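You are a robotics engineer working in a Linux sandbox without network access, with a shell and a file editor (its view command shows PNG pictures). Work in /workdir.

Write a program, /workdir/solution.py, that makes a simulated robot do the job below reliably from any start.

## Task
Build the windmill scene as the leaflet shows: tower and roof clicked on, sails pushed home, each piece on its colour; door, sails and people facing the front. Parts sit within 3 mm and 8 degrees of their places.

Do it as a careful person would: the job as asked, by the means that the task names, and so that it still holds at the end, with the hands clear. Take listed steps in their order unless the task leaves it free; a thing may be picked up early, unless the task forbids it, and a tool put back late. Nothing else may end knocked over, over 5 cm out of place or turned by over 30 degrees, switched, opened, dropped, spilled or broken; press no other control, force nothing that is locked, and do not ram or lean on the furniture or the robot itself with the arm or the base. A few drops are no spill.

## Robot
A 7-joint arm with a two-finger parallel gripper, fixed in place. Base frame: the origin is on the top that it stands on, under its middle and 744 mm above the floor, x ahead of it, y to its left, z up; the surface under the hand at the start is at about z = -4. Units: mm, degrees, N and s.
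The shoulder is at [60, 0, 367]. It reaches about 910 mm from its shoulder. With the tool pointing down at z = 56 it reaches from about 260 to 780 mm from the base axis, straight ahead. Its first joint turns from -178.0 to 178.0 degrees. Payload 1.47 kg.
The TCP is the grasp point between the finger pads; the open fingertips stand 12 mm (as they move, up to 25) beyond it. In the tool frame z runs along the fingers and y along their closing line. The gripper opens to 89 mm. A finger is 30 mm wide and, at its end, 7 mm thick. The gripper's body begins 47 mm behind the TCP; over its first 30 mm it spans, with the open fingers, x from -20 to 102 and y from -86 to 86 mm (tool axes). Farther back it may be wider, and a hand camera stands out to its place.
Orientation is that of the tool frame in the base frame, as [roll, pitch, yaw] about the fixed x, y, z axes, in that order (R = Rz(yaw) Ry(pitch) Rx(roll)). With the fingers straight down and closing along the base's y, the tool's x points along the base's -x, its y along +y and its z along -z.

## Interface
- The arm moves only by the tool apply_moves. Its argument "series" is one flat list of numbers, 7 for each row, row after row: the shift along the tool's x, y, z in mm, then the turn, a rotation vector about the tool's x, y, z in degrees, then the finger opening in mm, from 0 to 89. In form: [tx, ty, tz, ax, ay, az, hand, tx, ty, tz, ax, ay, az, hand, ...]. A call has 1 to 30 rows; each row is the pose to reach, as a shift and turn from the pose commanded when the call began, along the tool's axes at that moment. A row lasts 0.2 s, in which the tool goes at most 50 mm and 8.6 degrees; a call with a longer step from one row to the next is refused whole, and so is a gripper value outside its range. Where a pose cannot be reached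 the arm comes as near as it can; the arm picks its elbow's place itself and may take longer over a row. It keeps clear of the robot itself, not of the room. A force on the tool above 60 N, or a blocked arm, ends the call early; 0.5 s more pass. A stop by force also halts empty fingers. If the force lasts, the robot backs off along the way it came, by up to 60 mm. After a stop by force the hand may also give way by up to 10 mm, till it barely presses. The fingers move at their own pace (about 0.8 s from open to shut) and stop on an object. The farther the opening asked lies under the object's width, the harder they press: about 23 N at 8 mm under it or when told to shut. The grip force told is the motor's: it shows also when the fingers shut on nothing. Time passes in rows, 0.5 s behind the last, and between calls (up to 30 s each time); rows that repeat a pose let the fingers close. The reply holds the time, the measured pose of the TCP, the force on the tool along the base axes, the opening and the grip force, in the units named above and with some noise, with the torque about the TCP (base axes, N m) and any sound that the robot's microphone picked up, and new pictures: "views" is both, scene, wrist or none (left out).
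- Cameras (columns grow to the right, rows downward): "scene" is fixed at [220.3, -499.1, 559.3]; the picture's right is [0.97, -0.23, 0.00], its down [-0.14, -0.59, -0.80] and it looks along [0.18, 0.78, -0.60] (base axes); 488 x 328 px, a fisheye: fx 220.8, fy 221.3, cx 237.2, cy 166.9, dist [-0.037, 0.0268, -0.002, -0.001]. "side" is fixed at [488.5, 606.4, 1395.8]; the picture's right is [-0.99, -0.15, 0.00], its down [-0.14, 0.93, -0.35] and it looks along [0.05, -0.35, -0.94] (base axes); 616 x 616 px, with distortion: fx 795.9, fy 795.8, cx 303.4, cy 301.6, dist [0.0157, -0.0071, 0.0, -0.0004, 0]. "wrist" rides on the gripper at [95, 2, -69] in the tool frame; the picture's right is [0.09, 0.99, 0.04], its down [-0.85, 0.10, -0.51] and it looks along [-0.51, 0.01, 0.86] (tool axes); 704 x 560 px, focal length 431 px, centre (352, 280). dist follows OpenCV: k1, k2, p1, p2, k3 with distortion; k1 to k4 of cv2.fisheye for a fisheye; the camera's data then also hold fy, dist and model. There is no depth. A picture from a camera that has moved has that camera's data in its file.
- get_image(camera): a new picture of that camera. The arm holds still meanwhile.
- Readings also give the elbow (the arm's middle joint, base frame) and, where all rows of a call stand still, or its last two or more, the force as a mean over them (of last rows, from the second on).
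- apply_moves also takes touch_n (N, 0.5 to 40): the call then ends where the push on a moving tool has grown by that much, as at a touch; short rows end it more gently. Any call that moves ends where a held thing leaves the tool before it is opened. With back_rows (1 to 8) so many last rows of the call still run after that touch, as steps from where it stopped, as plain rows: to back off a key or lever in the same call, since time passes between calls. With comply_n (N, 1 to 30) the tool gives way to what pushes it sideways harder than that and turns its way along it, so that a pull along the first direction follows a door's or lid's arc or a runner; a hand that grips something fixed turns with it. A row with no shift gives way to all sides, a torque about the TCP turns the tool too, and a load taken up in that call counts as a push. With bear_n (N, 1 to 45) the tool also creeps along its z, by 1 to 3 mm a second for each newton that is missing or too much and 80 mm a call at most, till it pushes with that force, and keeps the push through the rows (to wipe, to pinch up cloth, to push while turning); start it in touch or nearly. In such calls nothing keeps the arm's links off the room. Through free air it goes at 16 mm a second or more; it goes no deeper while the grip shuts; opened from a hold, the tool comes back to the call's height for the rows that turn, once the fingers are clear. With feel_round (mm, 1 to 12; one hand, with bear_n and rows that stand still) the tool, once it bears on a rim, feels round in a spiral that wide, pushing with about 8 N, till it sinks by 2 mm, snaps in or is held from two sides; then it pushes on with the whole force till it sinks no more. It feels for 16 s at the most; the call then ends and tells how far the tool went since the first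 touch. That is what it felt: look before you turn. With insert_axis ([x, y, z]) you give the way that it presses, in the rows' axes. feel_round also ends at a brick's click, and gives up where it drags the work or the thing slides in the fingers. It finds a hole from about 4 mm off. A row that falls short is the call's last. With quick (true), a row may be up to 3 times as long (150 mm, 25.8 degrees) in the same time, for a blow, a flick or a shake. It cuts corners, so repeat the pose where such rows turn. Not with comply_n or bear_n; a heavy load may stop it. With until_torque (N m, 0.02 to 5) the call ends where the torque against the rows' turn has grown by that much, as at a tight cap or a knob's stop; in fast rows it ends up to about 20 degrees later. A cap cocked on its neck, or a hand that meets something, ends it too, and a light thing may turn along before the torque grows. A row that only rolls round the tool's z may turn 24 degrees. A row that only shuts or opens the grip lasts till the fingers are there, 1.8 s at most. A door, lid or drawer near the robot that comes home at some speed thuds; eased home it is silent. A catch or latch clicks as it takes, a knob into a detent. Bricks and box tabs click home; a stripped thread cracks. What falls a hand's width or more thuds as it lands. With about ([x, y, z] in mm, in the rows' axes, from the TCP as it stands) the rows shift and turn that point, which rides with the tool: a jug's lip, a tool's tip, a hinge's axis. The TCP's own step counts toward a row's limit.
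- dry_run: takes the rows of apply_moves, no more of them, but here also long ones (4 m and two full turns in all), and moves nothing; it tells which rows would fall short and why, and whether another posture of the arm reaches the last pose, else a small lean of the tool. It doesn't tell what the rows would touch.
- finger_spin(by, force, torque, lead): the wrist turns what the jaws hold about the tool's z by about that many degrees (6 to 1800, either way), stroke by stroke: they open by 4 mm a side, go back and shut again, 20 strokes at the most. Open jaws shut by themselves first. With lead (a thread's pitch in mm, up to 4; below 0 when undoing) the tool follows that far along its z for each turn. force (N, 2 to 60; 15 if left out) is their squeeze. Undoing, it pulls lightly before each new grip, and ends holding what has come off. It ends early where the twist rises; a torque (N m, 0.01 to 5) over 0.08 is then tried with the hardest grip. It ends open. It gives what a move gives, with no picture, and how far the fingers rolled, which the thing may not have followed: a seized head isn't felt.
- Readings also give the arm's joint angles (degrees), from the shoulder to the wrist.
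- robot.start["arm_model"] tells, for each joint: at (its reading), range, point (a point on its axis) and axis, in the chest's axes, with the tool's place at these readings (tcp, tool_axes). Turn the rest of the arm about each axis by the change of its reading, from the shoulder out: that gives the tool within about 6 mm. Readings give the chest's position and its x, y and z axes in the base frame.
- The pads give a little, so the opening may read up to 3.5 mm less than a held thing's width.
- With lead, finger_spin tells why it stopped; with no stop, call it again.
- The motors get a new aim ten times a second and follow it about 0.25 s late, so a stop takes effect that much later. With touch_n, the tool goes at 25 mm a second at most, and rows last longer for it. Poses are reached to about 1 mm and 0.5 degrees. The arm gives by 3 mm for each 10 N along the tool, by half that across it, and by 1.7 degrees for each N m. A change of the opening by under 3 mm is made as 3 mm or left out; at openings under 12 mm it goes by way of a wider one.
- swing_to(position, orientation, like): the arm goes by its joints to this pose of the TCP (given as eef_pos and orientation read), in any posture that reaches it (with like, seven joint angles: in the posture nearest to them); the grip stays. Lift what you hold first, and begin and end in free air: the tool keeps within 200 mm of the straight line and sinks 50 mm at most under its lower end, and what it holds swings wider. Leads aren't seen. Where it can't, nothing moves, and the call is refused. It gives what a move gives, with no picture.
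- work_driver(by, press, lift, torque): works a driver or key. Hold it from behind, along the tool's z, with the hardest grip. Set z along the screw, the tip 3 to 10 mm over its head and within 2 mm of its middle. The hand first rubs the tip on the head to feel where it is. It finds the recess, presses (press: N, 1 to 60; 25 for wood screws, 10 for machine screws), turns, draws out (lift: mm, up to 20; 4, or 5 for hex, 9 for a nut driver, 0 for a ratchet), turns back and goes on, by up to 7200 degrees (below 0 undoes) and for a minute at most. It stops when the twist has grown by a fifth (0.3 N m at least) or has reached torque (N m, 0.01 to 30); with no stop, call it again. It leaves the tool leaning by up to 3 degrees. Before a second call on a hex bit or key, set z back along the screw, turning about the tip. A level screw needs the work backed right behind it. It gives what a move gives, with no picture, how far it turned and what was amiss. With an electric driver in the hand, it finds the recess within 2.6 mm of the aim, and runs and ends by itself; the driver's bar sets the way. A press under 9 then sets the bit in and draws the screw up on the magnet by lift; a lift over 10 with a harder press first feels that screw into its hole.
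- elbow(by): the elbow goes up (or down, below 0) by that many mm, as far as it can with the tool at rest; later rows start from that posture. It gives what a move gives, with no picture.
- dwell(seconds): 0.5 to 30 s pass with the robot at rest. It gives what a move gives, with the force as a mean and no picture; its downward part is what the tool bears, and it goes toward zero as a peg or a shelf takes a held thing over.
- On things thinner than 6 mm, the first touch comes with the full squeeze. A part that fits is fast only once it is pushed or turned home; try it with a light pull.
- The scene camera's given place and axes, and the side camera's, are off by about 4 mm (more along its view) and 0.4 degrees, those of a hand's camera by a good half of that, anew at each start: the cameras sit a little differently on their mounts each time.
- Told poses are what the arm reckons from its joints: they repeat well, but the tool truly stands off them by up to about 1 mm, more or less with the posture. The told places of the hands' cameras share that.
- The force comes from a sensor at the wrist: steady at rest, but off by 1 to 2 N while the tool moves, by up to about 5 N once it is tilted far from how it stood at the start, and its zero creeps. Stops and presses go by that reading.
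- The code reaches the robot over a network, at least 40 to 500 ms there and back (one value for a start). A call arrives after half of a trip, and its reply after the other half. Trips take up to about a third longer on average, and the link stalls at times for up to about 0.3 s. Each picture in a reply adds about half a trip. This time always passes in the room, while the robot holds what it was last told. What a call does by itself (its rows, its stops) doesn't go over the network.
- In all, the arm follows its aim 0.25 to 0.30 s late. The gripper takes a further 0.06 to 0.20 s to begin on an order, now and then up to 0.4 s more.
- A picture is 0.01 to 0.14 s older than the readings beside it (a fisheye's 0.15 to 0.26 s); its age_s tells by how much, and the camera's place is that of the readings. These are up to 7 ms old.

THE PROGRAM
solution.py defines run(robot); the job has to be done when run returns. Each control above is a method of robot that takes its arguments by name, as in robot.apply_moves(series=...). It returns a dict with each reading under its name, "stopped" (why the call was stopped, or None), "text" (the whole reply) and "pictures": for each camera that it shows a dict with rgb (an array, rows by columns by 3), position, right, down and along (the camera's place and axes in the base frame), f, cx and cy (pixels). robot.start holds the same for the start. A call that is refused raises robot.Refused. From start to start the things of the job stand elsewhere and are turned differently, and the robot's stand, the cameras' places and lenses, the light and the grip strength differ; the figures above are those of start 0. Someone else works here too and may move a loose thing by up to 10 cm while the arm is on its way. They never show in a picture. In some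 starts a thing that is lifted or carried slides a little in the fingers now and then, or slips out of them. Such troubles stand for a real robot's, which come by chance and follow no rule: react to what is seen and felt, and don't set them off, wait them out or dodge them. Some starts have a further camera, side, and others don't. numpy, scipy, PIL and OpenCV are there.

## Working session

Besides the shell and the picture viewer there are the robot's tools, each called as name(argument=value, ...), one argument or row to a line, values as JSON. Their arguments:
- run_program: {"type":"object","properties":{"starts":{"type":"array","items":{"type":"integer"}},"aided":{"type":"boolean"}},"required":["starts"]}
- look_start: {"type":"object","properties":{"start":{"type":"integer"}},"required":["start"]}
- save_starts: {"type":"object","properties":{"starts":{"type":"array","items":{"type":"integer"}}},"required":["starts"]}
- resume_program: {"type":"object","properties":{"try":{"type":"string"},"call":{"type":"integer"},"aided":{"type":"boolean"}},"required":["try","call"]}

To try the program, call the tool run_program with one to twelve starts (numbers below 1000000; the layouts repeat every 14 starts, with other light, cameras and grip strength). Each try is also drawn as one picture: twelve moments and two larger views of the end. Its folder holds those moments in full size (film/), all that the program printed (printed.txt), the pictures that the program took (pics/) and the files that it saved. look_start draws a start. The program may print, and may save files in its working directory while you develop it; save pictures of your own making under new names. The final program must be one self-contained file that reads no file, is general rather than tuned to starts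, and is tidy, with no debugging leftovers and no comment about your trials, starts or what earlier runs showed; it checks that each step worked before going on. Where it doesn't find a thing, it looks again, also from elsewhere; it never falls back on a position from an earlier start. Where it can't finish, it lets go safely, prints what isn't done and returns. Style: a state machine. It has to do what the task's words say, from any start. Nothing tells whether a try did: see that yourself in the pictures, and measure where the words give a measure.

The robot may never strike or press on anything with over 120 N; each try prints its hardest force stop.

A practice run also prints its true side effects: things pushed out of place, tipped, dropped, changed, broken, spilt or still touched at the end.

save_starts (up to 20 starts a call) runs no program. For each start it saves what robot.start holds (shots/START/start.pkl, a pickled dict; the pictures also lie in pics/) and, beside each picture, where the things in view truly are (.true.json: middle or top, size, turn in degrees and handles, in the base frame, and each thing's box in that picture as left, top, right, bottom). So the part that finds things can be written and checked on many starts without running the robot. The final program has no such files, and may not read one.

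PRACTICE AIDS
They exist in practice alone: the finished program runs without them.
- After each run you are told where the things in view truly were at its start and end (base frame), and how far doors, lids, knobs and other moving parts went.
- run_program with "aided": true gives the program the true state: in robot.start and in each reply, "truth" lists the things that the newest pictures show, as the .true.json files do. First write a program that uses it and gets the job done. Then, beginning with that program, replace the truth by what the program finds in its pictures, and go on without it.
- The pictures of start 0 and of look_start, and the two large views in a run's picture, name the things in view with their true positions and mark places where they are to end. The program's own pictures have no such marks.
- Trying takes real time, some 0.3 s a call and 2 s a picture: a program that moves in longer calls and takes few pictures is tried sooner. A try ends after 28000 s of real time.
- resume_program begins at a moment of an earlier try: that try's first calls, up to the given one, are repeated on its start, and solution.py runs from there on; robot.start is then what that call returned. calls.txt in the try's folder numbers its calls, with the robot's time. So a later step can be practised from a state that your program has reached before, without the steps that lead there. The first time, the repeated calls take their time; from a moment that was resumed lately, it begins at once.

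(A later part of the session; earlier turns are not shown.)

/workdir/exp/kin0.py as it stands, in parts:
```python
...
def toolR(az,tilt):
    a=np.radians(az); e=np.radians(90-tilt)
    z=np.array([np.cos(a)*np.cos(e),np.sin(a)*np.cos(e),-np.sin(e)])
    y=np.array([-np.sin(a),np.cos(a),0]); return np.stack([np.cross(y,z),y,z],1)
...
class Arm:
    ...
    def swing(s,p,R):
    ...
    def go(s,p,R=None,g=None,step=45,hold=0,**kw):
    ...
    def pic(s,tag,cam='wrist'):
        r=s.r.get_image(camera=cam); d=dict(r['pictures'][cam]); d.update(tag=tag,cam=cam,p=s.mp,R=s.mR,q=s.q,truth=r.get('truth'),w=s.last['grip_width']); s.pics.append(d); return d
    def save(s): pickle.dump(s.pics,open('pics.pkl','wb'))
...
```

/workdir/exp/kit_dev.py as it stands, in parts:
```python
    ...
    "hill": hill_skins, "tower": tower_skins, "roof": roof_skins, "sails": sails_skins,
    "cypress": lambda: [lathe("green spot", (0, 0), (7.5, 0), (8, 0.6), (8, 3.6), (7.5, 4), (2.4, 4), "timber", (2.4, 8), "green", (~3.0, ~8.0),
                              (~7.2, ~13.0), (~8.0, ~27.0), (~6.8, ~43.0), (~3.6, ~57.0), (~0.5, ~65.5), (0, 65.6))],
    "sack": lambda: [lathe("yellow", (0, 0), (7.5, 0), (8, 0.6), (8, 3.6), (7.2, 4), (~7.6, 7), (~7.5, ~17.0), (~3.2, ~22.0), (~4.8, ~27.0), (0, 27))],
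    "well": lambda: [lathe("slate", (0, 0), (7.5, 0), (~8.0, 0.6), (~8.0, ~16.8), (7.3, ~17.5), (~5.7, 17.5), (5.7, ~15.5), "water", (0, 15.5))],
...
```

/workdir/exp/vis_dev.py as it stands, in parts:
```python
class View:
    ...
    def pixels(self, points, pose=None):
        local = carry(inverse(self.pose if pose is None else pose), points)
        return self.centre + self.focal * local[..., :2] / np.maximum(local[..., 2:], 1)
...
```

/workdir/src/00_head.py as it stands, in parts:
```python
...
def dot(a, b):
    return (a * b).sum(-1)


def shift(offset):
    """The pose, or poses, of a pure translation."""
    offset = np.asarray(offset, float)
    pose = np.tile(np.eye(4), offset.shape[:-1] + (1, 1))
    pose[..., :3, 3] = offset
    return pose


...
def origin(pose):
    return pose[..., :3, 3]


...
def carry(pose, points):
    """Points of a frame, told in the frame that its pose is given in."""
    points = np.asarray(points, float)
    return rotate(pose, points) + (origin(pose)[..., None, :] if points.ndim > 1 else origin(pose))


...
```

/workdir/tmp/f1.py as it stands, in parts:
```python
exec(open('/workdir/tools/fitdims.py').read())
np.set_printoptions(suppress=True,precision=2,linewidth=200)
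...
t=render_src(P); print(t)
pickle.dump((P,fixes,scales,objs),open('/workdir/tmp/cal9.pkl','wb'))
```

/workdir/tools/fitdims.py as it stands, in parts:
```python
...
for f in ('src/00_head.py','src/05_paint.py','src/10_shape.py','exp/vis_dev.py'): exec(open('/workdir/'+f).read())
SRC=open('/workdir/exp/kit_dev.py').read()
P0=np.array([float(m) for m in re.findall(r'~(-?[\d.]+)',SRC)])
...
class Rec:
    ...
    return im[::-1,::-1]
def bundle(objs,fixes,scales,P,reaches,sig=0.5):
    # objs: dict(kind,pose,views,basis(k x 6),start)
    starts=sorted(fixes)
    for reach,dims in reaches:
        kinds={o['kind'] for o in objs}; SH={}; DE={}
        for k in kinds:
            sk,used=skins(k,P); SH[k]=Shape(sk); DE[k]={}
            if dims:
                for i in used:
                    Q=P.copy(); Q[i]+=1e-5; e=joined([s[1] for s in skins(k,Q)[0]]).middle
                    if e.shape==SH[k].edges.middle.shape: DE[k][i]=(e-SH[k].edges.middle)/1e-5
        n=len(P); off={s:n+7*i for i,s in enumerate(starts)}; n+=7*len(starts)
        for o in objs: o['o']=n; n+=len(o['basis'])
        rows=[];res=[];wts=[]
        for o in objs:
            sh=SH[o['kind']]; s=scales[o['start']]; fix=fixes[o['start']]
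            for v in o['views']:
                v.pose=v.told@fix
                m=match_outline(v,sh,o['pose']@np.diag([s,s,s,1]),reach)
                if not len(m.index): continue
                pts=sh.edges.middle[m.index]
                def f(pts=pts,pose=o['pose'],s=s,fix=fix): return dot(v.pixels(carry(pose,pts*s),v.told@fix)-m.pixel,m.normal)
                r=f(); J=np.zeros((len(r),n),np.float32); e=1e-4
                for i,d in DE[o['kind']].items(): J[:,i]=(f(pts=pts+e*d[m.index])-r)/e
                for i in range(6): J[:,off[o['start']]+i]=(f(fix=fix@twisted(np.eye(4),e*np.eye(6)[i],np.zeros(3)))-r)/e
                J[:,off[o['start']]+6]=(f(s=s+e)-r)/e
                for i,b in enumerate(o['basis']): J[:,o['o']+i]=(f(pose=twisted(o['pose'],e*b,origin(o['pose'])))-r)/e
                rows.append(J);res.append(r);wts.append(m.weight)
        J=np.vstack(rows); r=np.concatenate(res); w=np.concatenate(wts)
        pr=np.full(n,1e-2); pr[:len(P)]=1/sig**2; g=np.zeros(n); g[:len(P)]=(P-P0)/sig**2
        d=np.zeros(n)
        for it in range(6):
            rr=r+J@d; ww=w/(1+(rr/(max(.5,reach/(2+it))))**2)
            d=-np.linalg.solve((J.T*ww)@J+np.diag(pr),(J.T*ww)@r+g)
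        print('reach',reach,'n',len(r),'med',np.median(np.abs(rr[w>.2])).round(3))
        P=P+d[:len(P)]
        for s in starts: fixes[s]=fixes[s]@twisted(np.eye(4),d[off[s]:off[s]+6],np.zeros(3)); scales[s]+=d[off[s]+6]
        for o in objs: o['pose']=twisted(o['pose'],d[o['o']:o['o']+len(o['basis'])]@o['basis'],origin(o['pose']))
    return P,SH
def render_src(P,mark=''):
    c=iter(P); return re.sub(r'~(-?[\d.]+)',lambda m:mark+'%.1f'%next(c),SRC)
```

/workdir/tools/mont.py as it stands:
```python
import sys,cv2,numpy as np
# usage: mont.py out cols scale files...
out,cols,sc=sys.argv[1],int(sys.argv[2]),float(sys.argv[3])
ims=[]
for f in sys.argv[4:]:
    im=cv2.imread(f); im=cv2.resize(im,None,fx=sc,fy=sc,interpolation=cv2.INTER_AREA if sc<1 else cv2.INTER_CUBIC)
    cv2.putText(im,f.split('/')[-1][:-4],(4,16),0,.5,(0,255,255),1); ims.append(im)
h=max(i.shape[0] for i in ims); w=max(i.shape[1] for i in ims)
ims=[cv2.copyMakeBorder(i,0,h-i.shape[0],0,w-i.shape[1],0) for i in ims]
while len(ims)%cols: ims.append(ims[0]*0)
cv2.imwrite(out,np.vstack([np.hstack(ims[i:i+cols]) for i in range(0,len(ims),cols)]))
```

View /workdir/tmp/a.png

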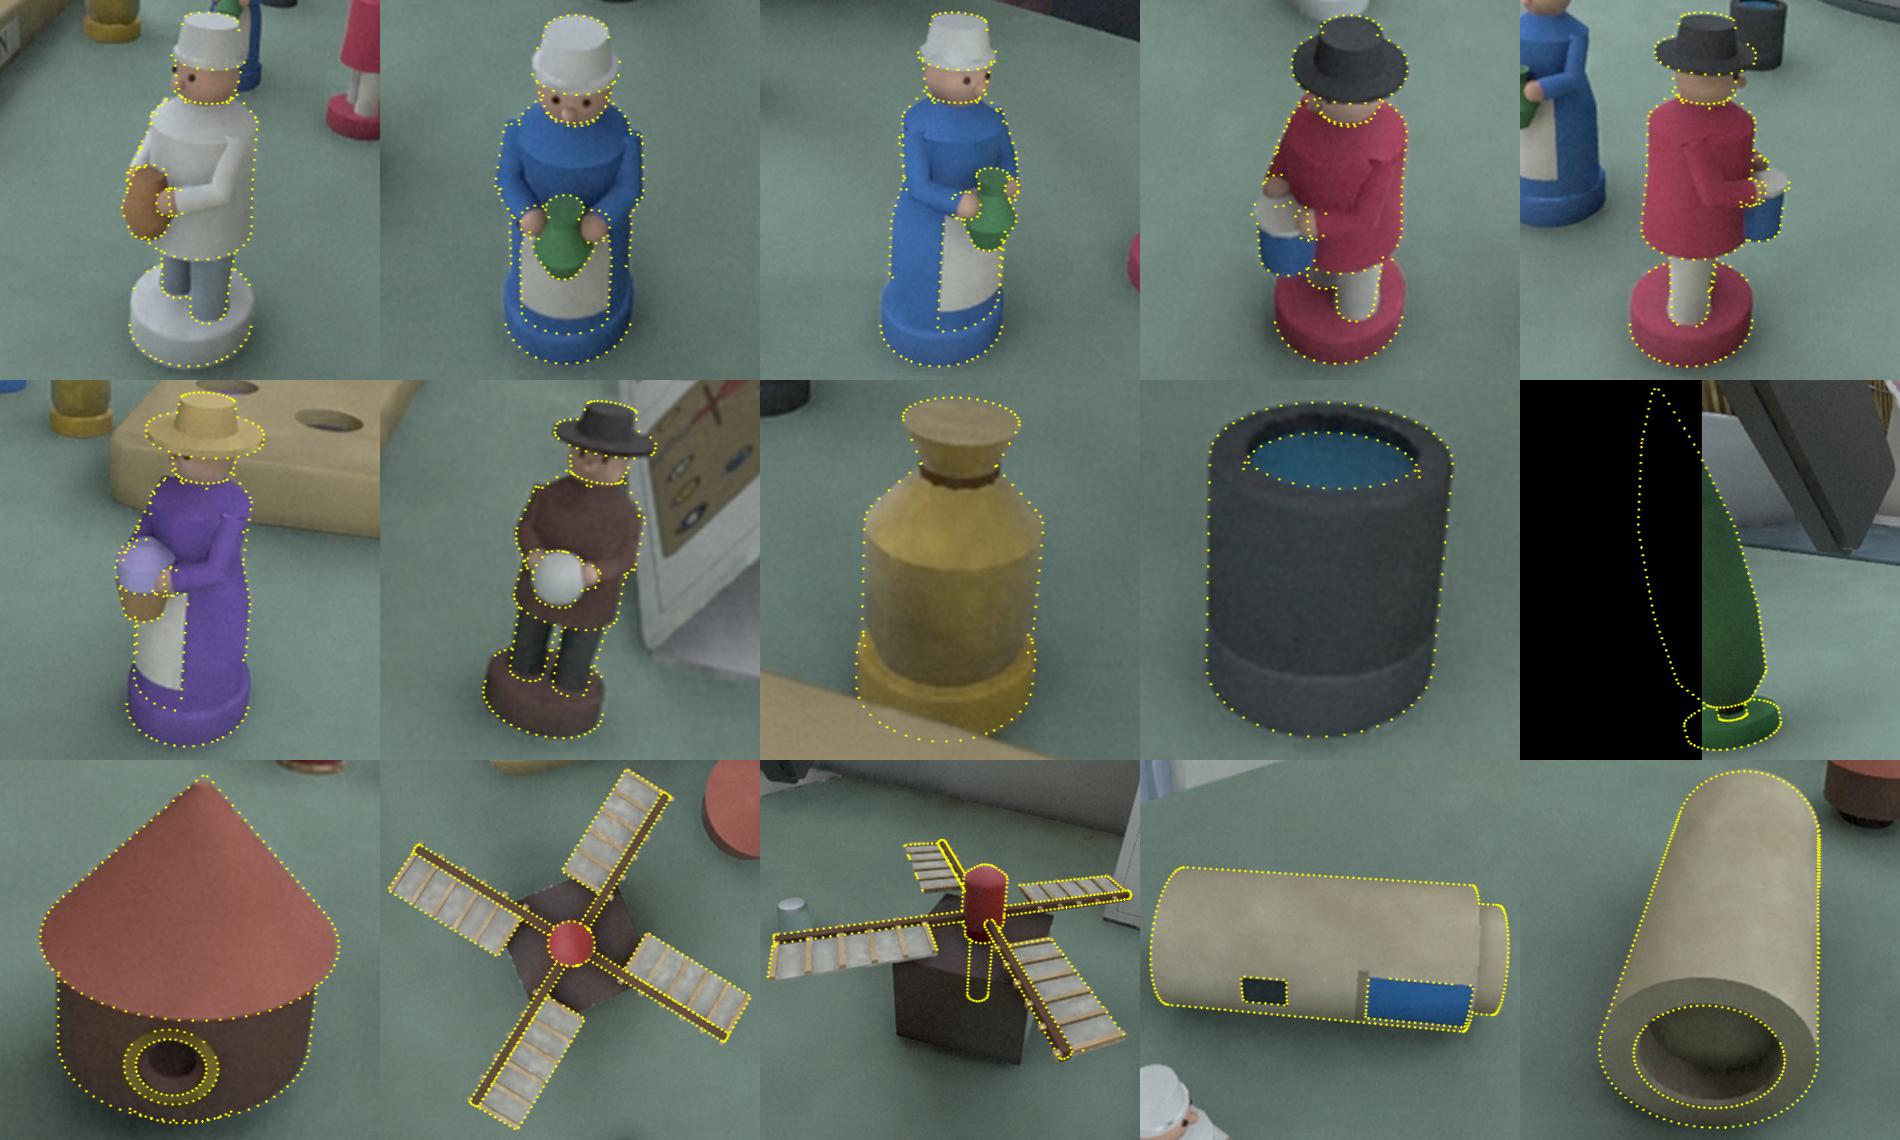

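```bash
cd /workdir && python3 - <<'E'
exec(open('/workdir/tools/fitdims.py').read())
P=pickle.load(open('/workdir/tmp/cal9.pkl','rb'))[0]
t=render_src(P,'~')
t=t.replace('(~7.2, ~5.2), (~7.1, 16)','(~7.3, ~7.5), (~7.0, 16)').replace('~11.8 * side)','~11.8 * side + ~-2.0 * Z)').replace('(~8.0, 0.6), (~7.9, ~4.5), (7.5, ~4.0), (0, 4)','(8, 0.6), (8, 4.5), (7.4, 5), (0, 5)')
t=t.replace('(~2.2, 4), (~2.8, 14)','(~2.5, 5), (~2.8, 15.4)').replace('(0, 14), (~6.7, ~15.4)','(0, 15.4), (~6.7, ~15.4)').replace('(~6.8, 4), (~6.8, 16)','(~7.2, 5), (~6.8, 16)').replace('(2.6, 32.6), (~3.4, 34.5)','(~2.8, 33.4), (~3.6, 35.0)')
t=t.replace('(8, 3.6), (7.5, 4), (2.4, 4)','(8, 4.5), (7.4, 5), (2.4, 5)').replace('(8, 3.6), (7.2, 4), (~7.6, 7)','(8, 4.5), (7.2, 5), (~7.6, 8)')
t=t.replace('(0, 9), (~0.6, 12), (~0.0, 14)','(0, 9), (0, ~12.6), (~-1.2, 14)').replace('(~17.6, ~21.0), (~17.6, 21)','(~17.5, ~20.8), (~17.4, ~21.4)').replace('(~15.5, 20)','(~15.8, 20.8)')
t=t.replace('"timber", (0, 0), at=(0, ~-15.8','"timber", (0, 0), at=(0, ~-16.1')
open('/workdir/exp/kit_dev.py','w').write(t)
s=open('/workdir/tools/fitdims.py').read()
s=s.replace("        rows=[];res=[];wts=[]","        keys=sorted({tuple(origin(v.told)) for o in objs for v in o['views']}); nv=n; vo={k:n+3*i for i,k in enumerate(keys)}; n+=3*len(keys)\n        for k in keys: VO.setdefault(k,np.zeros(3))\n        rows=[];res=[];wts=[]")
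s=s.replace("v.pose=v.told@fix","key=tuple(origin(v.told)); v.pose=shift(VO[key])@v.told@fix")
s=s.replace("fix=fix): return dot(v.pixels(carry(pose,pts*s),v.told@fix)","fix=fix,t=VO[key]): return dot(v.pixels(carry(pose,pts*s),shift(t)@v.told@fix)")
s=s.replace("                rows.append(J)","                for i in range(3): J[:,vo[key]+i]=(f(t=VO[key]+e*np.eye(3)[i])-r)/e\n                rows.append(J)")
s=s.replace("        d=np.zeros(n)\n","        d=np.zeros(n); pr[nv:]=20; g[nv:]=20*np.concatenate([VO[k] for k in keys])\n")
s=s.replace("        P=P+d[:len(P)]","        P=P+d[:len(P)]\n        for k in keys: VO[k]=VO[k]+d[vo[k]:vo[k]+3]")
s=s.replace("def bundle(","VO={}\ndef bundle(")
open('/workdir/tools/fitdims.py','w').write(s)
E
echo "print(np.array(list(VO.values())).std(0)); print(np.array(list(VO.values()))[::3].T)" >> tmp/f1.py; time python3 tmp/f1.py | grep -E "[0-9]\.[0-9]" | tail -n +12
```

```text
reach 2 n 21376 med 0.269
reach 2 n 21326 med 0.266
[-2.24  0.89  3.21] [0.13 0.1  0.01] {9: np.float64(1.728840582099623)}
hill [486.26 141.58  -8.13] [  -0.     -0.   -128.84]
miller [415.64 329.01  -7.78] [ 0.    0.   94.21]
water carrier [318.15 212.83  -7.78] [  0.     0.   130.52]
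drummer [299.81 274.56  -7.78] [  -0.    -0.  -119.7]
lavender seller [294.51 -43.74  -7.78] [  0.     0.   -81.27]
shepherd [ 478.87 -101.98   -7.78] [  0.     0.   -53.93]
sack [335.6  138.08  -7.78] [0. 0. 0.]
well [209.9  118.22  -7.78] [0. 0. 0.]
cypress [ 363.8  -151.2    -7.78] [0. 0. 0.]
roof [589.15 352.92  -7.78] [  0.     0.   -33.84]
sails [707.25 318.44  -0.03] [  -0.     -0.   -130.88]
tower [515.4  423.04  21.42] [ -3.58 -91.18  -3.75]
    skins = [lathe(coat, (0, 0), (7.5, 0), (8, 0.6), (8, 4.5), (7.4, 5), (0, 5))]
        skins += [lathe(legs, (2.6, 5), (2.4, 15.4), at=(side * 3.1, 0, 0)) for side in (-1, 1)]
        skins += [lathe(coat, (0, 15.4), (6.7, 15.6), (6.2, 22), (6.1, 30.3), (3.2, 33.7))]
        skins += [lathe(coat, (6.9, 5), (6.8, 16), (5.5, 22), (5.7, 30.3), (3.2, 33.7)),
                  lathe("linen", (7.2, 8.4), (7.1, 16), (6.3, 20.5), arc=43.2)]
    skins += [lathe("skin", (2.7, 33.4), (3.5, 35.0), (3.8, 38), hat, (brim, 37.9), (brim, 38.7),
                    (3.5, 38.8), (2.9, 42.1), (0, 42))]
        elbow, hand = (side * 5.9, -2.8, 24.0), (side * 3.4, -6.2, 23.3)
        skins += [rod(coat, (side * 5.3, 0, 29.5), elbow, 1.8), rod(coat, elbow, hand, 1.6),
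                  lathe("skin", (0, -1.8), (1.6, -0.8), (1.6, 0.8), (0, 1.8), at=hand)]
    return skins + [lathe(*load, at=(0, -7.3, 0))]
    corner = 9.3
    long, wide = 100 - corner, 47.8 - corner
    rim = resampled(np.multiply(rim, [1, 1, 0.1]), 2.5)[0]
    flank = np.array([(0, 0), (0, 3), (0, 6), (0, 9), (0, 13.8), (-0.2, 14)])
    top, edges = sheet("plaster", (-95, -44, HILL_TOP), 190 * X, 88 * Y, step=0.8)
    hollows = [(SOCKET, "hollow", 13.6, SOCKET_FLOOR)] + [(at, paint, 8.4, SPOT_FLOOR) for at, paint in SPOTS.values()]
        top = pick(top, norm(top.middle[:, :2] - at) > radius + 0.7)
    return [lathe("stone", (0, 0), (12.7, 0), (12.9, 0.8), (12.9, 7), (17.0, 7.0), (15.5, 73), (10.7, 73),
                  "hollow", (10.5, 65), (0, 65)),
            lathe("door", (17.2, 7.6), (16.8, 29.1), arc=20.8),
            lathe("black", (16.3, 45.7), (16.1, 54.8), arc=12.7)]
    return [lathe("timber", (0, 0), (9.8, 0), (10.0, 0.8), (10, 6), (15.7, 6.3), (15.8, 20.8),
                  "tile", (17.6, 21.3), (17.6, 21.5), (0.8, 40.6), (0, 41)),
            lathe("brass", (5.0, 0), (3.8, 0), "timber", (0, 0), at=(0, -15.9, 13.7), axis=-Y, step=0.8)]
    skins = [lathe("axle", (0, 0), (3.2, 0), (3.3, 22), "knob", (4.8, 22.2), (4.5, 26), (5.7, 26.3), (5.6, 39.5),
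                   (2.6, 42), (0, 42))]
        spar = 28.7
        root = 15.1
        skins += [rod("spar", 5 * out + spar * Z, 47.8 * out + spar * Z, 1.3),
                  sheet("cloth", root * out + 1.2 * side + 28.5 * Z, (48.3 - root) * out, 11.8 * side + -0.2 * Z)]
HILL_TOP, SPOT_FLOOR, SOCKET_FLOOR = 14, 9.8, 6
SOCKET = (-36.5, 20.5)
    "left cypress": ((-81.0, 29.3), "green spot"), "right cypress": ((80.9, 29.4), "green spot"),
    "shepherd": ((10.5, 29.4), "brown"), "drummer": ((45.7, 29.3), "red"),
    "sack": ((-81.0, -29.1), "yellow"), "well": ((65.6, -1.1), "slate"),
    "miller": ((10.5, -29.3), "white"), "lavender seller": ((45.7, -29.3), "purple"), "water carrier": ((80.8, -29.3), "blue"),
    "cypress": lambda: [lathe("green spot", (0, 0), (7.5, 0), (8, 0.6), (8, 4.5), (7.4, 5), (2.4, 5), "timber", (2.4, 8), "green", (4.0, 8.0),
                              (7.2, 13.8), (7.8, 27.8), (6.8, 43.4), (3.5, 57.1), (0.6, 65.3), (0, 65.6))],
    "sack": lambda: [lathe("yellow", (0, 0), (7.5, 0), (8, 0.6), (8, 4.5), (7.2, 5), (7.5, 8), (7.5, 17.4), (3.0, 22.6), (4.7, 26.8), (0, 27))],
    "well": lambda: [lathe("slate", (0, 0), (7.5, 0), (7.9, 0.6), (7.8, 17.1), (7.3, 17.4), (5.8, 17.5), (5.7, 15.9), "water", (0, 15.5))],
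    "miller": lambda: figure_skins("white", "grey", "white", 3.9, "bread", (0, 17.0), (1.7, 18), (3.0, 21), (1.8, 25.5), (0, 26.6)),
    "shepherd": lambda: figure_skins("brown", "slate", "felt", 5.9, "white", (0, 18.0), (1.9, 19), (3.3, 22), (2.3, 24.5), (0, 25.4)),
    "drummer": lambda: figure_skins("red", "linen", "black", 5.5, "blue", (0, 15), (3.0, 16.2), (3.1, 21.5), "linen", (3.6, 22.0), (0, 22)),
    "lavender seller": lambda: figure_skins("purple", None, "straw", 6.4, "bread", (0, 16.5), (2.3, 18.0), (2.9, 22.0),
                                            "lilac", (3.2, 23.5), (3.0, 25.5), (0, 26.5)),
    "water carrier": lambda: figure_skins("blue", None, "white", 4.1, "jug", (0, 17), (1.7, 17.4), (3.1, 20.8), (1.4, 24.5), (1.9, 26.2), (0, 26.5)),
[0.14 0.14 0.17]
[[-0.01  0.12  0.05  0.11 -0.21 -0.01 -0.2   0.01 -0.1   0.19  0.03  0.11 -0.   -0.    0.   -0.01  0.38  0.09 -0.32]
 [ 0.29  0.09 -0.08  0.11  0.04 -0.21  0.13  0.12 -0.24  0.23  0.07 -0.03 -0.01 -0.08 -0.07 -0.06 -0.21  0.1  -0.19]
 [-0.17 -0.02 -0.15  0.17  0.07  0.13 -0.03 -0.04 -0.49 -0.1   0.23  0.01 -0.05 -0.05  0.18  0.15  0.26 -0.02 -0.13]]
real	0m32.675s
user	0m36.405s
sys	0m1.770s
```

```bash
cd /workdir && cat > exp/e3.py <<'E'
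import sys
def tip(w): return 11.5+np.sqrt(55**2-(35.5-(88.8-w)/2)**2)-42
def run(robot):
    sys.stdout=open('log.txt','w',buffering=1)
    A=Arm(robot); s=1.733; tz=-8.3
    def truth(n):
        d=A.pic(n); t=[t for t in d['truth'] if n in t['name']]
        print('   TRUTH',[(x['centre'],x['yaw'],x['tilt']) for x in t]); return t[0] if t else None
    def hop(p,R,g=None,h=230):
        if A.p[2]<h-10: A.go([*A.p[:2],h])
        A.swing([p[0],p[1],max(p[2],h)],R)
        A.go(A.p,g=g,hold=3)
        A.go(p)
    # grip tests on the lavender seller
    c=np.array([294.6,-43.8]); yaw=-81
    for rel,zt in [(90,20),(60,20),(45,20),(20,20),(0,20),(45,28),(0,28),(90,28),(45,35),(45,40),(0,1)]:
        R=toolR(yaw+rel+180,0)
        if A.p[2]>200: hop([*c,130],R,45)
        A.go([*c,tz+44*s+24],R); A.go([*c,tz+zt*s+24],R,hold=1)
        print('GRIP rel',rel,'ztip',zt); A.go(A.p,g=0,hold=3); A.go(A.p,g=45,hold=3); truth('purple la')
    A.go([*c,tz+20*s+24],toolR(yaw+270,0)); A.go(A.p,g=0,hold=3); A.go(A.p+[0,0,60],hold=2); truth('purple la')
    Hc=np.array([486.3,141.6]); a=np.radians(-128.9); Hx=np.array([np.cos(a),np.sin(a)]); Hy=np.array([-Hx[1],Hx[0]])
    spot=Hc+s*(45.7*Hx-29.3*Hy)
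    for off in (1.5,2.5,4):
        p=np.r_[spot+[off,0],tz+34*s+24+6]
        if off==1.5: hop(p,toolR(-128.9+270,0))
        A.go(p,hold=1); print('PLACE off',off)
        A.go(p-[0,0,16],step=1,touch_n=3); print(robot.dwell(seconds=.5)['contact_force'],A.mp[2]-(tz+30*s+24)); truth('purple la')
        if off>2:
            A.go(A.p,hold=4,bear_n=8,feel_round=5); print(A.mp-np.r_[spot,tz+30*s+24]); truth('purple la'); A.p=A.mp; A.R=A.mR
        A.go(A.p+[0,0,15],hold=2)
    p=np.r_[spot,tz+34*s+24+6]; A.go(p,hold=1); A.go(p-[0,0,16],step=1,touch_n=3); A.go(A.p,g=45,hold=3); A.go(A.p+[0,0,60]); truth('purple la')
    A.save()
E
cat exp/kin0.py exp/e3.py > solution.py
```

```text
(no output)
```

run_program(
  starts=[9],
  aided=true,
)

```text
start 9: the program ran to its end; ended at 153 s after 91 calls; force stops 1, the hardest at 160 N; side effects: none; picture: runs/007_start9/film.png
truly, at the start (base frame, mm): plaster hill middle [486.0, 142.0, 4.0], turned -129.0 degrees; sail cross middle [708.0, 319.0, 36.0], turned -131.0 degrees; clay cypress middle [364.0, -151.0, 48.0], turned -115.0 degrees; clay cypress middle [434.0, -291.0, 48.0], turned -123.0 degrees; brown shepherd figure middle [478.0, -103.0, 28.0], turned -54.0 degrees; red drummer figure middle [299.0, 276.0, 28.0], turned -119.0 degrees; clay well middle [210.0, 119.0, 7.0], turned 48.0 degrees; clay sack middle [336.0, 138.0, 15.0], turned 158.0 degrees; white miller figure middle [418.0, 329.0, 28.0], turned 94.0 degrees; purple lavender seller figure middle [293.0, -44.0, 28.0], turned -81.0 degrees; blue water carrier figure middle [320.0, 214.0, 28.0], turned 130.0 degrees; mill tower middle [453.0, 429.0, 20.0], turned 175.0 degrees; mill roof middle [589.0, 353.0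, 27.0], turned -34.0 degrees; leaflet middle [714.0, 3.0, 115.0], turned -130.0 degrees
truly, at the end (base frame, mm): plaster hill middle [497.0, 150.0, 4.0], turned -131.0 degrees; sail cross middle [708.0, 319.0, 36.0], turned -131.0 degrees; clay cypress middle [364.0, -151.0, 48.0], turned -115.0 degrees; clay cypress middle [434.0, -291.0, 48.0], turned -123.0 degrees; brown shepherd figure middle [478.0, -103.0, 28.0], turned -54.0 degrees; red drummer figure middle [299.0, 276.0, 28.0], turned -119.0 degrees; clay well middle [210.0, 119.0, 7.0], turned 48.0 degrees; clay sack middle [336.0, 138.0, 15.0], turned 158.0 degrees; white miller figure middle [418.0, 329.0, 28.0], turned 94.0 degrees; purple lavender seller figure middle [274.0, -30.0, 28.0], turned -36.0 degrees; blue water carrier figure middle [320.0, 214.0, 28.0], turned 130.0 degrees; mill tower middle [453.0, 429.0, 20.0], turned 175.0 degrees; mill roof middle [589.0, 353.0, 27.0], turned -34.0 degrees; leaflet middle [714.0, 3.0, 115.0], turned -130.0 degrees; sail holder middle [708.0, 319.0, 15.0], turned -121.0 degrees
```

```bash
cd /workdir && L=$(ls -d runs/*|tail -1)/log.txt; grep -A1 -E "GRIP" $L | grep -v "^--" | paste - - | sed -E 's/go .*dq[^F]*F/ F/' | cut -c1-120; grep TRUTH $L | head -12; sed -n '/PLACE/,$p' $L | cut -c1-420
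```

```text
GRIP rel 90 ztip 20	 F [0.0, 0.0, 2.1] w 24.4 27.8 {'mean force': [0.04, 0.17, 0.48]}
GRIP rel 60 ztip 20	 F [0.0, 0.0, -0.2] w 24.0 28.0 {'mean force': [-0.13, -0.09, 0.42]}
GRIP rel 45 ztip 20	 F [-0.1, 0.1, 0.1] w 26.8 27.8 {'mean force': [0.0, -0.01, 0.68]}
GRIP rel 20 ztip 20	 F [0.3, -0.2, 1.3] w 30.0 27.8 {'mean force': [0.0, -0.01, 0.69]}
GRIP rel 0 ztip 20	 F [-0.2, 0.1, 0.3] w 30.0 27.8 {'mean force': [0.0, 0.0, 0.28]}
GRIP rel 45 ztip 28	 F [0.2, -0.2, 0.5] w 24.4 27.4 {'mean force': [0.22, -0.16, 0.48]}
GRIP rel 0 ztip 28	 F [0.0, -0.2, 0.2] w 24.0 27.6 {'mean force': [0.18, -0.13, 0.95]}
GRIP rel 90 ztip 28	 F [0.1, 0.0, 0.5] w 23.6 28.3 {'mean force': [-0.06, 0.03, 0.53]}
GRIP rel 45 ztip 35	 F [0.2, -0.1, 0.4] w 22.0 27.1 {'mean force': [0.05, -0.1, 0.57]}
GRIP rel 45 ztip 40	 F [-1.9, 0.5, 19.4] w 9.6 27.7 {'mean force': [-1.18, 0.23, 12.23]}
GRIP rel 0 ztip 1	 F [0.0, 0.2, 4.4] w 35.2 18.4 {'mean force': [0.0, 0.24, 4.43], 'stops so far': '1, the hardest at 16
   TRUTH [([293.0, -44.0, 28.0], -81.0, 0)]
   TRUTH [([291.0, -43.0, 28.0], -90.0, 0)]
   TRUTH [([292.0, -42.0, 28.0], -92.0, 0)]
   TRUTH [([295.0, -41.0, 28.0], -93.0, 0)]
   TRUTH [([296.0, -41.0, 28.0], -93.0, 0)]
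   TRUTH [([293.0, -44.0, 28.0], -92.0, 0)]
   TRUTH [([293.0, -44.0, 28.0], -93.0, 0)]
   TRUTH [([293.0, -44.0, 28.0], -93.0, 0)]
   TRUTH [([293.0, -44.0, 28.0], -93.0, 0)]
   TRUTH [([316.0, -25.0, 28.0], -91.0, 0)]
   TRUTH [([303.0, -33.0, 28.0], -103.0, 0)]
   TRUTH [([274.0, -30.0, 28.0], -36.0, 0)]
PLACE off 1.5
go [398.5 111.9  64.6] dp [-0.  -0.3 -0.3] dq [ 0.  4. -0. -1. -0. -3.  0.] F [0.0, -0.2, 0.6] w 34.4 11.1 {'stops so far': '1, the hardest at 160 N'}
[0.2, -0.1, 0.7] -3.3900000000000006
   TRUTH [([274.0, -30.0, 28.0], -36.0, 0)]
go [398.5 111.9  79.6] dp [-0.  -0.6 -0. ] dq [-0. -3.  0.  1.  0.  3. -0.] F [0.1, 0.1, 0.0] w 34.4 10.9 {'mean force': [-0.13, 0.12, 0.41], 'stops so far': '1, the hardest at 160 N'}
go [399.5 111.9  80.6] dp [-0.2 -0.5 -0. ] dq [ 0. -0.  0. -0.  0.  0. -0.] F [0.0, 0.2, 0.1] w 34.4 11.6 {'stops so far': '1, the hardest at 160 N'}
PLACE off 2.5
go [399.5 111.9  64.6] dp [-0.  -0.3  0.1] dq [ 0.  4. -0. -1. -0. -3.  0.] F [0.1, 0.1, 0.4] w 34.4 11.2 {'stops so far': '1, the hardest at 160 N'}
[0.1, 0.2, 0.5] -2.989999999999995
   TRUTH [([274.0, -30.0, 28.0], -36.0, 0)]
go [399.5 111.9  64.6] dp [ -0.1  -2.  -40.3] dq [-0.  9. -0. -2.  0. -8. -1.] F [-0.3, 0.3, 2.2] w 35.2 7.2 {'stopped': 'stopped in row 5: it sank and bears again, or is held from two sides; the commanded pose is now the measured one', 'mean force': [-0.78, -0.73, 3.02], 'the tool went since the first touch': [-0.1, -0.8, -7.1], 'stops so far': '1, the hardest at 160 N', 'stopped in row 5': 'it sank and bears again,
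[  2.35025556  -1.95063868 -43.39      ]
   TRUTH [([274.0, -30.0, 28.0], -36.0, 0)]
go [399.4 109.9  39.3] dp [-0.6 -0.3 -0.3] dq [ 0. -3.  0.  1.  0.  3. -0.] F [0.2, 0.5, 0.0] w 34.0 10.3 {'mean force': [0.07, 0.34, 0.15], 'stops so far': '1, the hardest at 160 N'}
go [401.  111.9  80.6] dp [-0.1  0.  -0.2] dq [ 0. -9.  0.  1.  0.  8.  0.] F [0.1, 0.0, 0.2] w 34.0 10.4 {'stops so far': '1, the hardest at 160 N'}
PLACE off 4
go [401.  111.9  64.6] dp [-0.2 -0.1 -0.6] dq [ 0.  4. -0. -1.  0. -3.  0.] F [0.0, 0.2, 0.3] w 34.0 10.3 {'stops so far': '1, the hardest at 160 N'}
[0.1, 0.2, 0.2] -3.6899999999999977
   TRUTH [([274.0, -30.0, 28.0], -36.0, 0)]
go [401.  111.9  64.6] dp [ -1.    3.1 -45.8] dq [ 0. 10.  0. -2.  2. -8. -1.] F [-6.0, -0.5, 11.8] w 38.0 6.5 {'mean force': [-1.13, -0.31, 6.93], 'the tool went since the first touch': [-1.0, 4.0, -10.0], 'stops so far': '1, the hardest at 160 N'}
[  2.95025556   3.14936132 -48.89      ]
   TRUTH [([274.0, -30.0, 28.0], -36.0, 0)]
go [400.  115.   33.8] dp [ 2.2 -0.3 -3. ] dq [ 0. -3. -0.  0.  0.  3.  0.] F [0.1, 0.0, 0.0] w 36.0 9.7 {'mean force': [-0.11, 0.03, 0.4], 'stops so far': '1, the hardest at 160 N'}
go [397.  111.9  80.6] dp [ 1.9  0.  -3.5] dq [  0. -11.  -0.   3.   0.   8.  -0.] F [0.0, 0.0, 0.2] w 36.0 11.3 {'stops so far': '1, the hardest at 160 N'}
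go [397.  111.9  64.6] dp [ 2.3  0.1 -3.5] dq [-0.  4.  0. -1.  0. -3. -0.] F [0.4, 0.0, 0.6] w 35.6 11.9 {'stops so far': '1, the hardest at 160 N'}
go [397.  111.9  64.6] dp [ 2.4  0.2 -3.4] dq [0. 0. 0. 0. 0. 0. 0.] F [0.3, -0.1, 0.8] w 45.2 0.0 {'mean force': [0.21, -0.01, 0.62], 'stops so far': '1, the hardest at 160 N'}
go [397.  111.9 124.6] dp [ 1.6  0.1 -2.6] dq [  0. -13.  -1.   2.  -1.  12.   1.] F [0.3, 0.1, 0.3] w 45.2 0.1 {'stops so far': '1, the hardest at 160 N'}
   TRUTH [([274.0, -30.0, 28.0], -36.0, 0)]
```

```bash
cd /workdir && R=$(ls -d runs/*|tail -1); sed -n '/ztip 40/,/PLACE off 1.5/p' $R/log.txt | cut -c1-330; python3 tools/mont.py tmp/a.png 4 0.55 $(ls $R/pics/*wrist.png | sed -n '2p;11,14p;16p;18p;19p')
```

```text
GRIP rel 45 ztip 40
go [294.6 -43.8  85. ] dp [ 3.3 -1.   2.9] dq [-1. -1.  0. -1. -1.  1.  1.] F [-1.9, 0.5, 19.4] w 9.6 27.7 {'mean force': [-1.18, 0.23, 12.23]}
go [294.6 -43.8  85. ] dp [ 4.1 -1.   3.5] dq [-0. -0.  0.  0. -0.  0.  0.] F [-0.2, 0.2, 0.6] w 45.2 0.0 {'mean force': [-0.12, 0.03, 1.14]}
   TRUTH [([316.0, -25.0, 28.0], -91.0, 0)]
go [294.6 -43.8  92. ] dp [ 0.2 -0.5 -0.2] dq [-11.  -2.  10.   0.  -0.   2.  45.] F [-0.4, -0.2, 0.2] w 45.2 0.1 {}
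go [294.6 -43.8  17.4] dp [ 2.9 -2.6 42.2] dq [-34.  14.  45.  -2.  35. -11. -24.] F [-0.6, 0.2, 2.8] w 54.8 0.3 {'stopped': 'stopped in row 3: the force on the tool passed its limit at 160 N (the readings are from after the stop); the commanded pose is now the measured one', 'stops so far': '1, the hardest at 160 N', 'stopped i
GRIP rel 0 ztip 1
go [297.5 -46.4  59.6] dp [ 0.5 -0.4  1. ] dq [-1. -0.  1.  0.  0.  0. -0.] F [0.0, 0.2, 4.4] w 35.2 18.4 {'mean force': [0.0, 0.24, 4.43], 'stops so far': '1, the hardest at 160 N'}
go [297.5 -46.4  59.6] dp [ 0.7 -0.3  2.2] dq [ 0. -0.  0.  0. -0.  0. -0.] F [0.4, 0.5, 3.8] w 48.4 0.9 {'mean force': [0.14, 0.28, 3.24], 'stops so far': '1, the hardest at 160 N'}
   TRUTH [([303.0, -33.0, 28.0], -103.0, 0)]
go [294.6 -43.8  50.4] dp [ 0.4 -0.3  0.6] dq [  1.   4. -11.  -1. -38.  -3. -62.] F [0.0, 0.3, 4.6] w 49.2 0.6 {'stops so far': '1, the hardest at 160 N'}
go [294.6 -43.8  50.4] dp [-0.6 -0.1 -0.4] dq [ 0.  0. -0.  0.  0. -0.  0.] F [0.1, -0.1, 0.3] w 34.4 12.2 {'mean force': [0.0, 0.02, 2.27], 'stops so far': '1, the hardest at 160 N'}
go [294.6 -43.8 110.4] dp [-0.5  0.4 -0.5] dq [-14. -24.  26.   4.  36.  20. -25.] F [0.1, 0.1, 0.2] w 34.4 11.4 {'mean force': [-0.36, 0.16, 0.62], 'stops so far': '1, the hardest at 160 N'}
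   TRUTH [([274.0, -30.0, 28.0], -36.0, 0)]
go [294.6 -43.8 230. ] dp [-1.1  0.8 -0.4] dq [  3. -32.  -6.  -6.  -3.  38.   1.] F [-0.1, 0.4, 0.4] w 34.4 11.5 {'stops so far': '1, the hardest at 160 N'}
swing [ 18. -13.  -0. 148.   0.  45.  57.] dq [-0.4 -0.2  0.4  0.3  0.1 -0.4 -0. ] dp [-0.1 -0.2 -0.4] dt 2.5 None [0.0, 0.3, 0.4]
go [398.5 111.9 230. ] dp [-0.3 -0.4 -0.4] dq [-0.  0.  0.  0.  0.  0. -0.] F [0.1, 0.2, 0.3] w 34.4 11.9 {'mean force': [0.03, 0.13, 0.38], 'stops so far': '1, the hardest at 160 N'}
go [398.5 111.9  80.6] dp [-0.  -0.5 -0.2] dq [ -0.  27.   0.   4.  -1. -30.   1.] F [-0.1, 0.1, 0.3] w 34.4 10.9 {'stops so far': '1, the hardest at 160 N'}
go [398.5 111.9  80.6] dp [-0.3 -0.6 -0.1] dq [ 0.  0.  0.  0. -0. -0. -0.] F [0.3, 0.0, 0.4] w 34.4 11.6 {'mean force': [0.17, 0.09, 0.4], 'stops so far': '1, the hardest at 160 N'}
PLACE off 1.5
```

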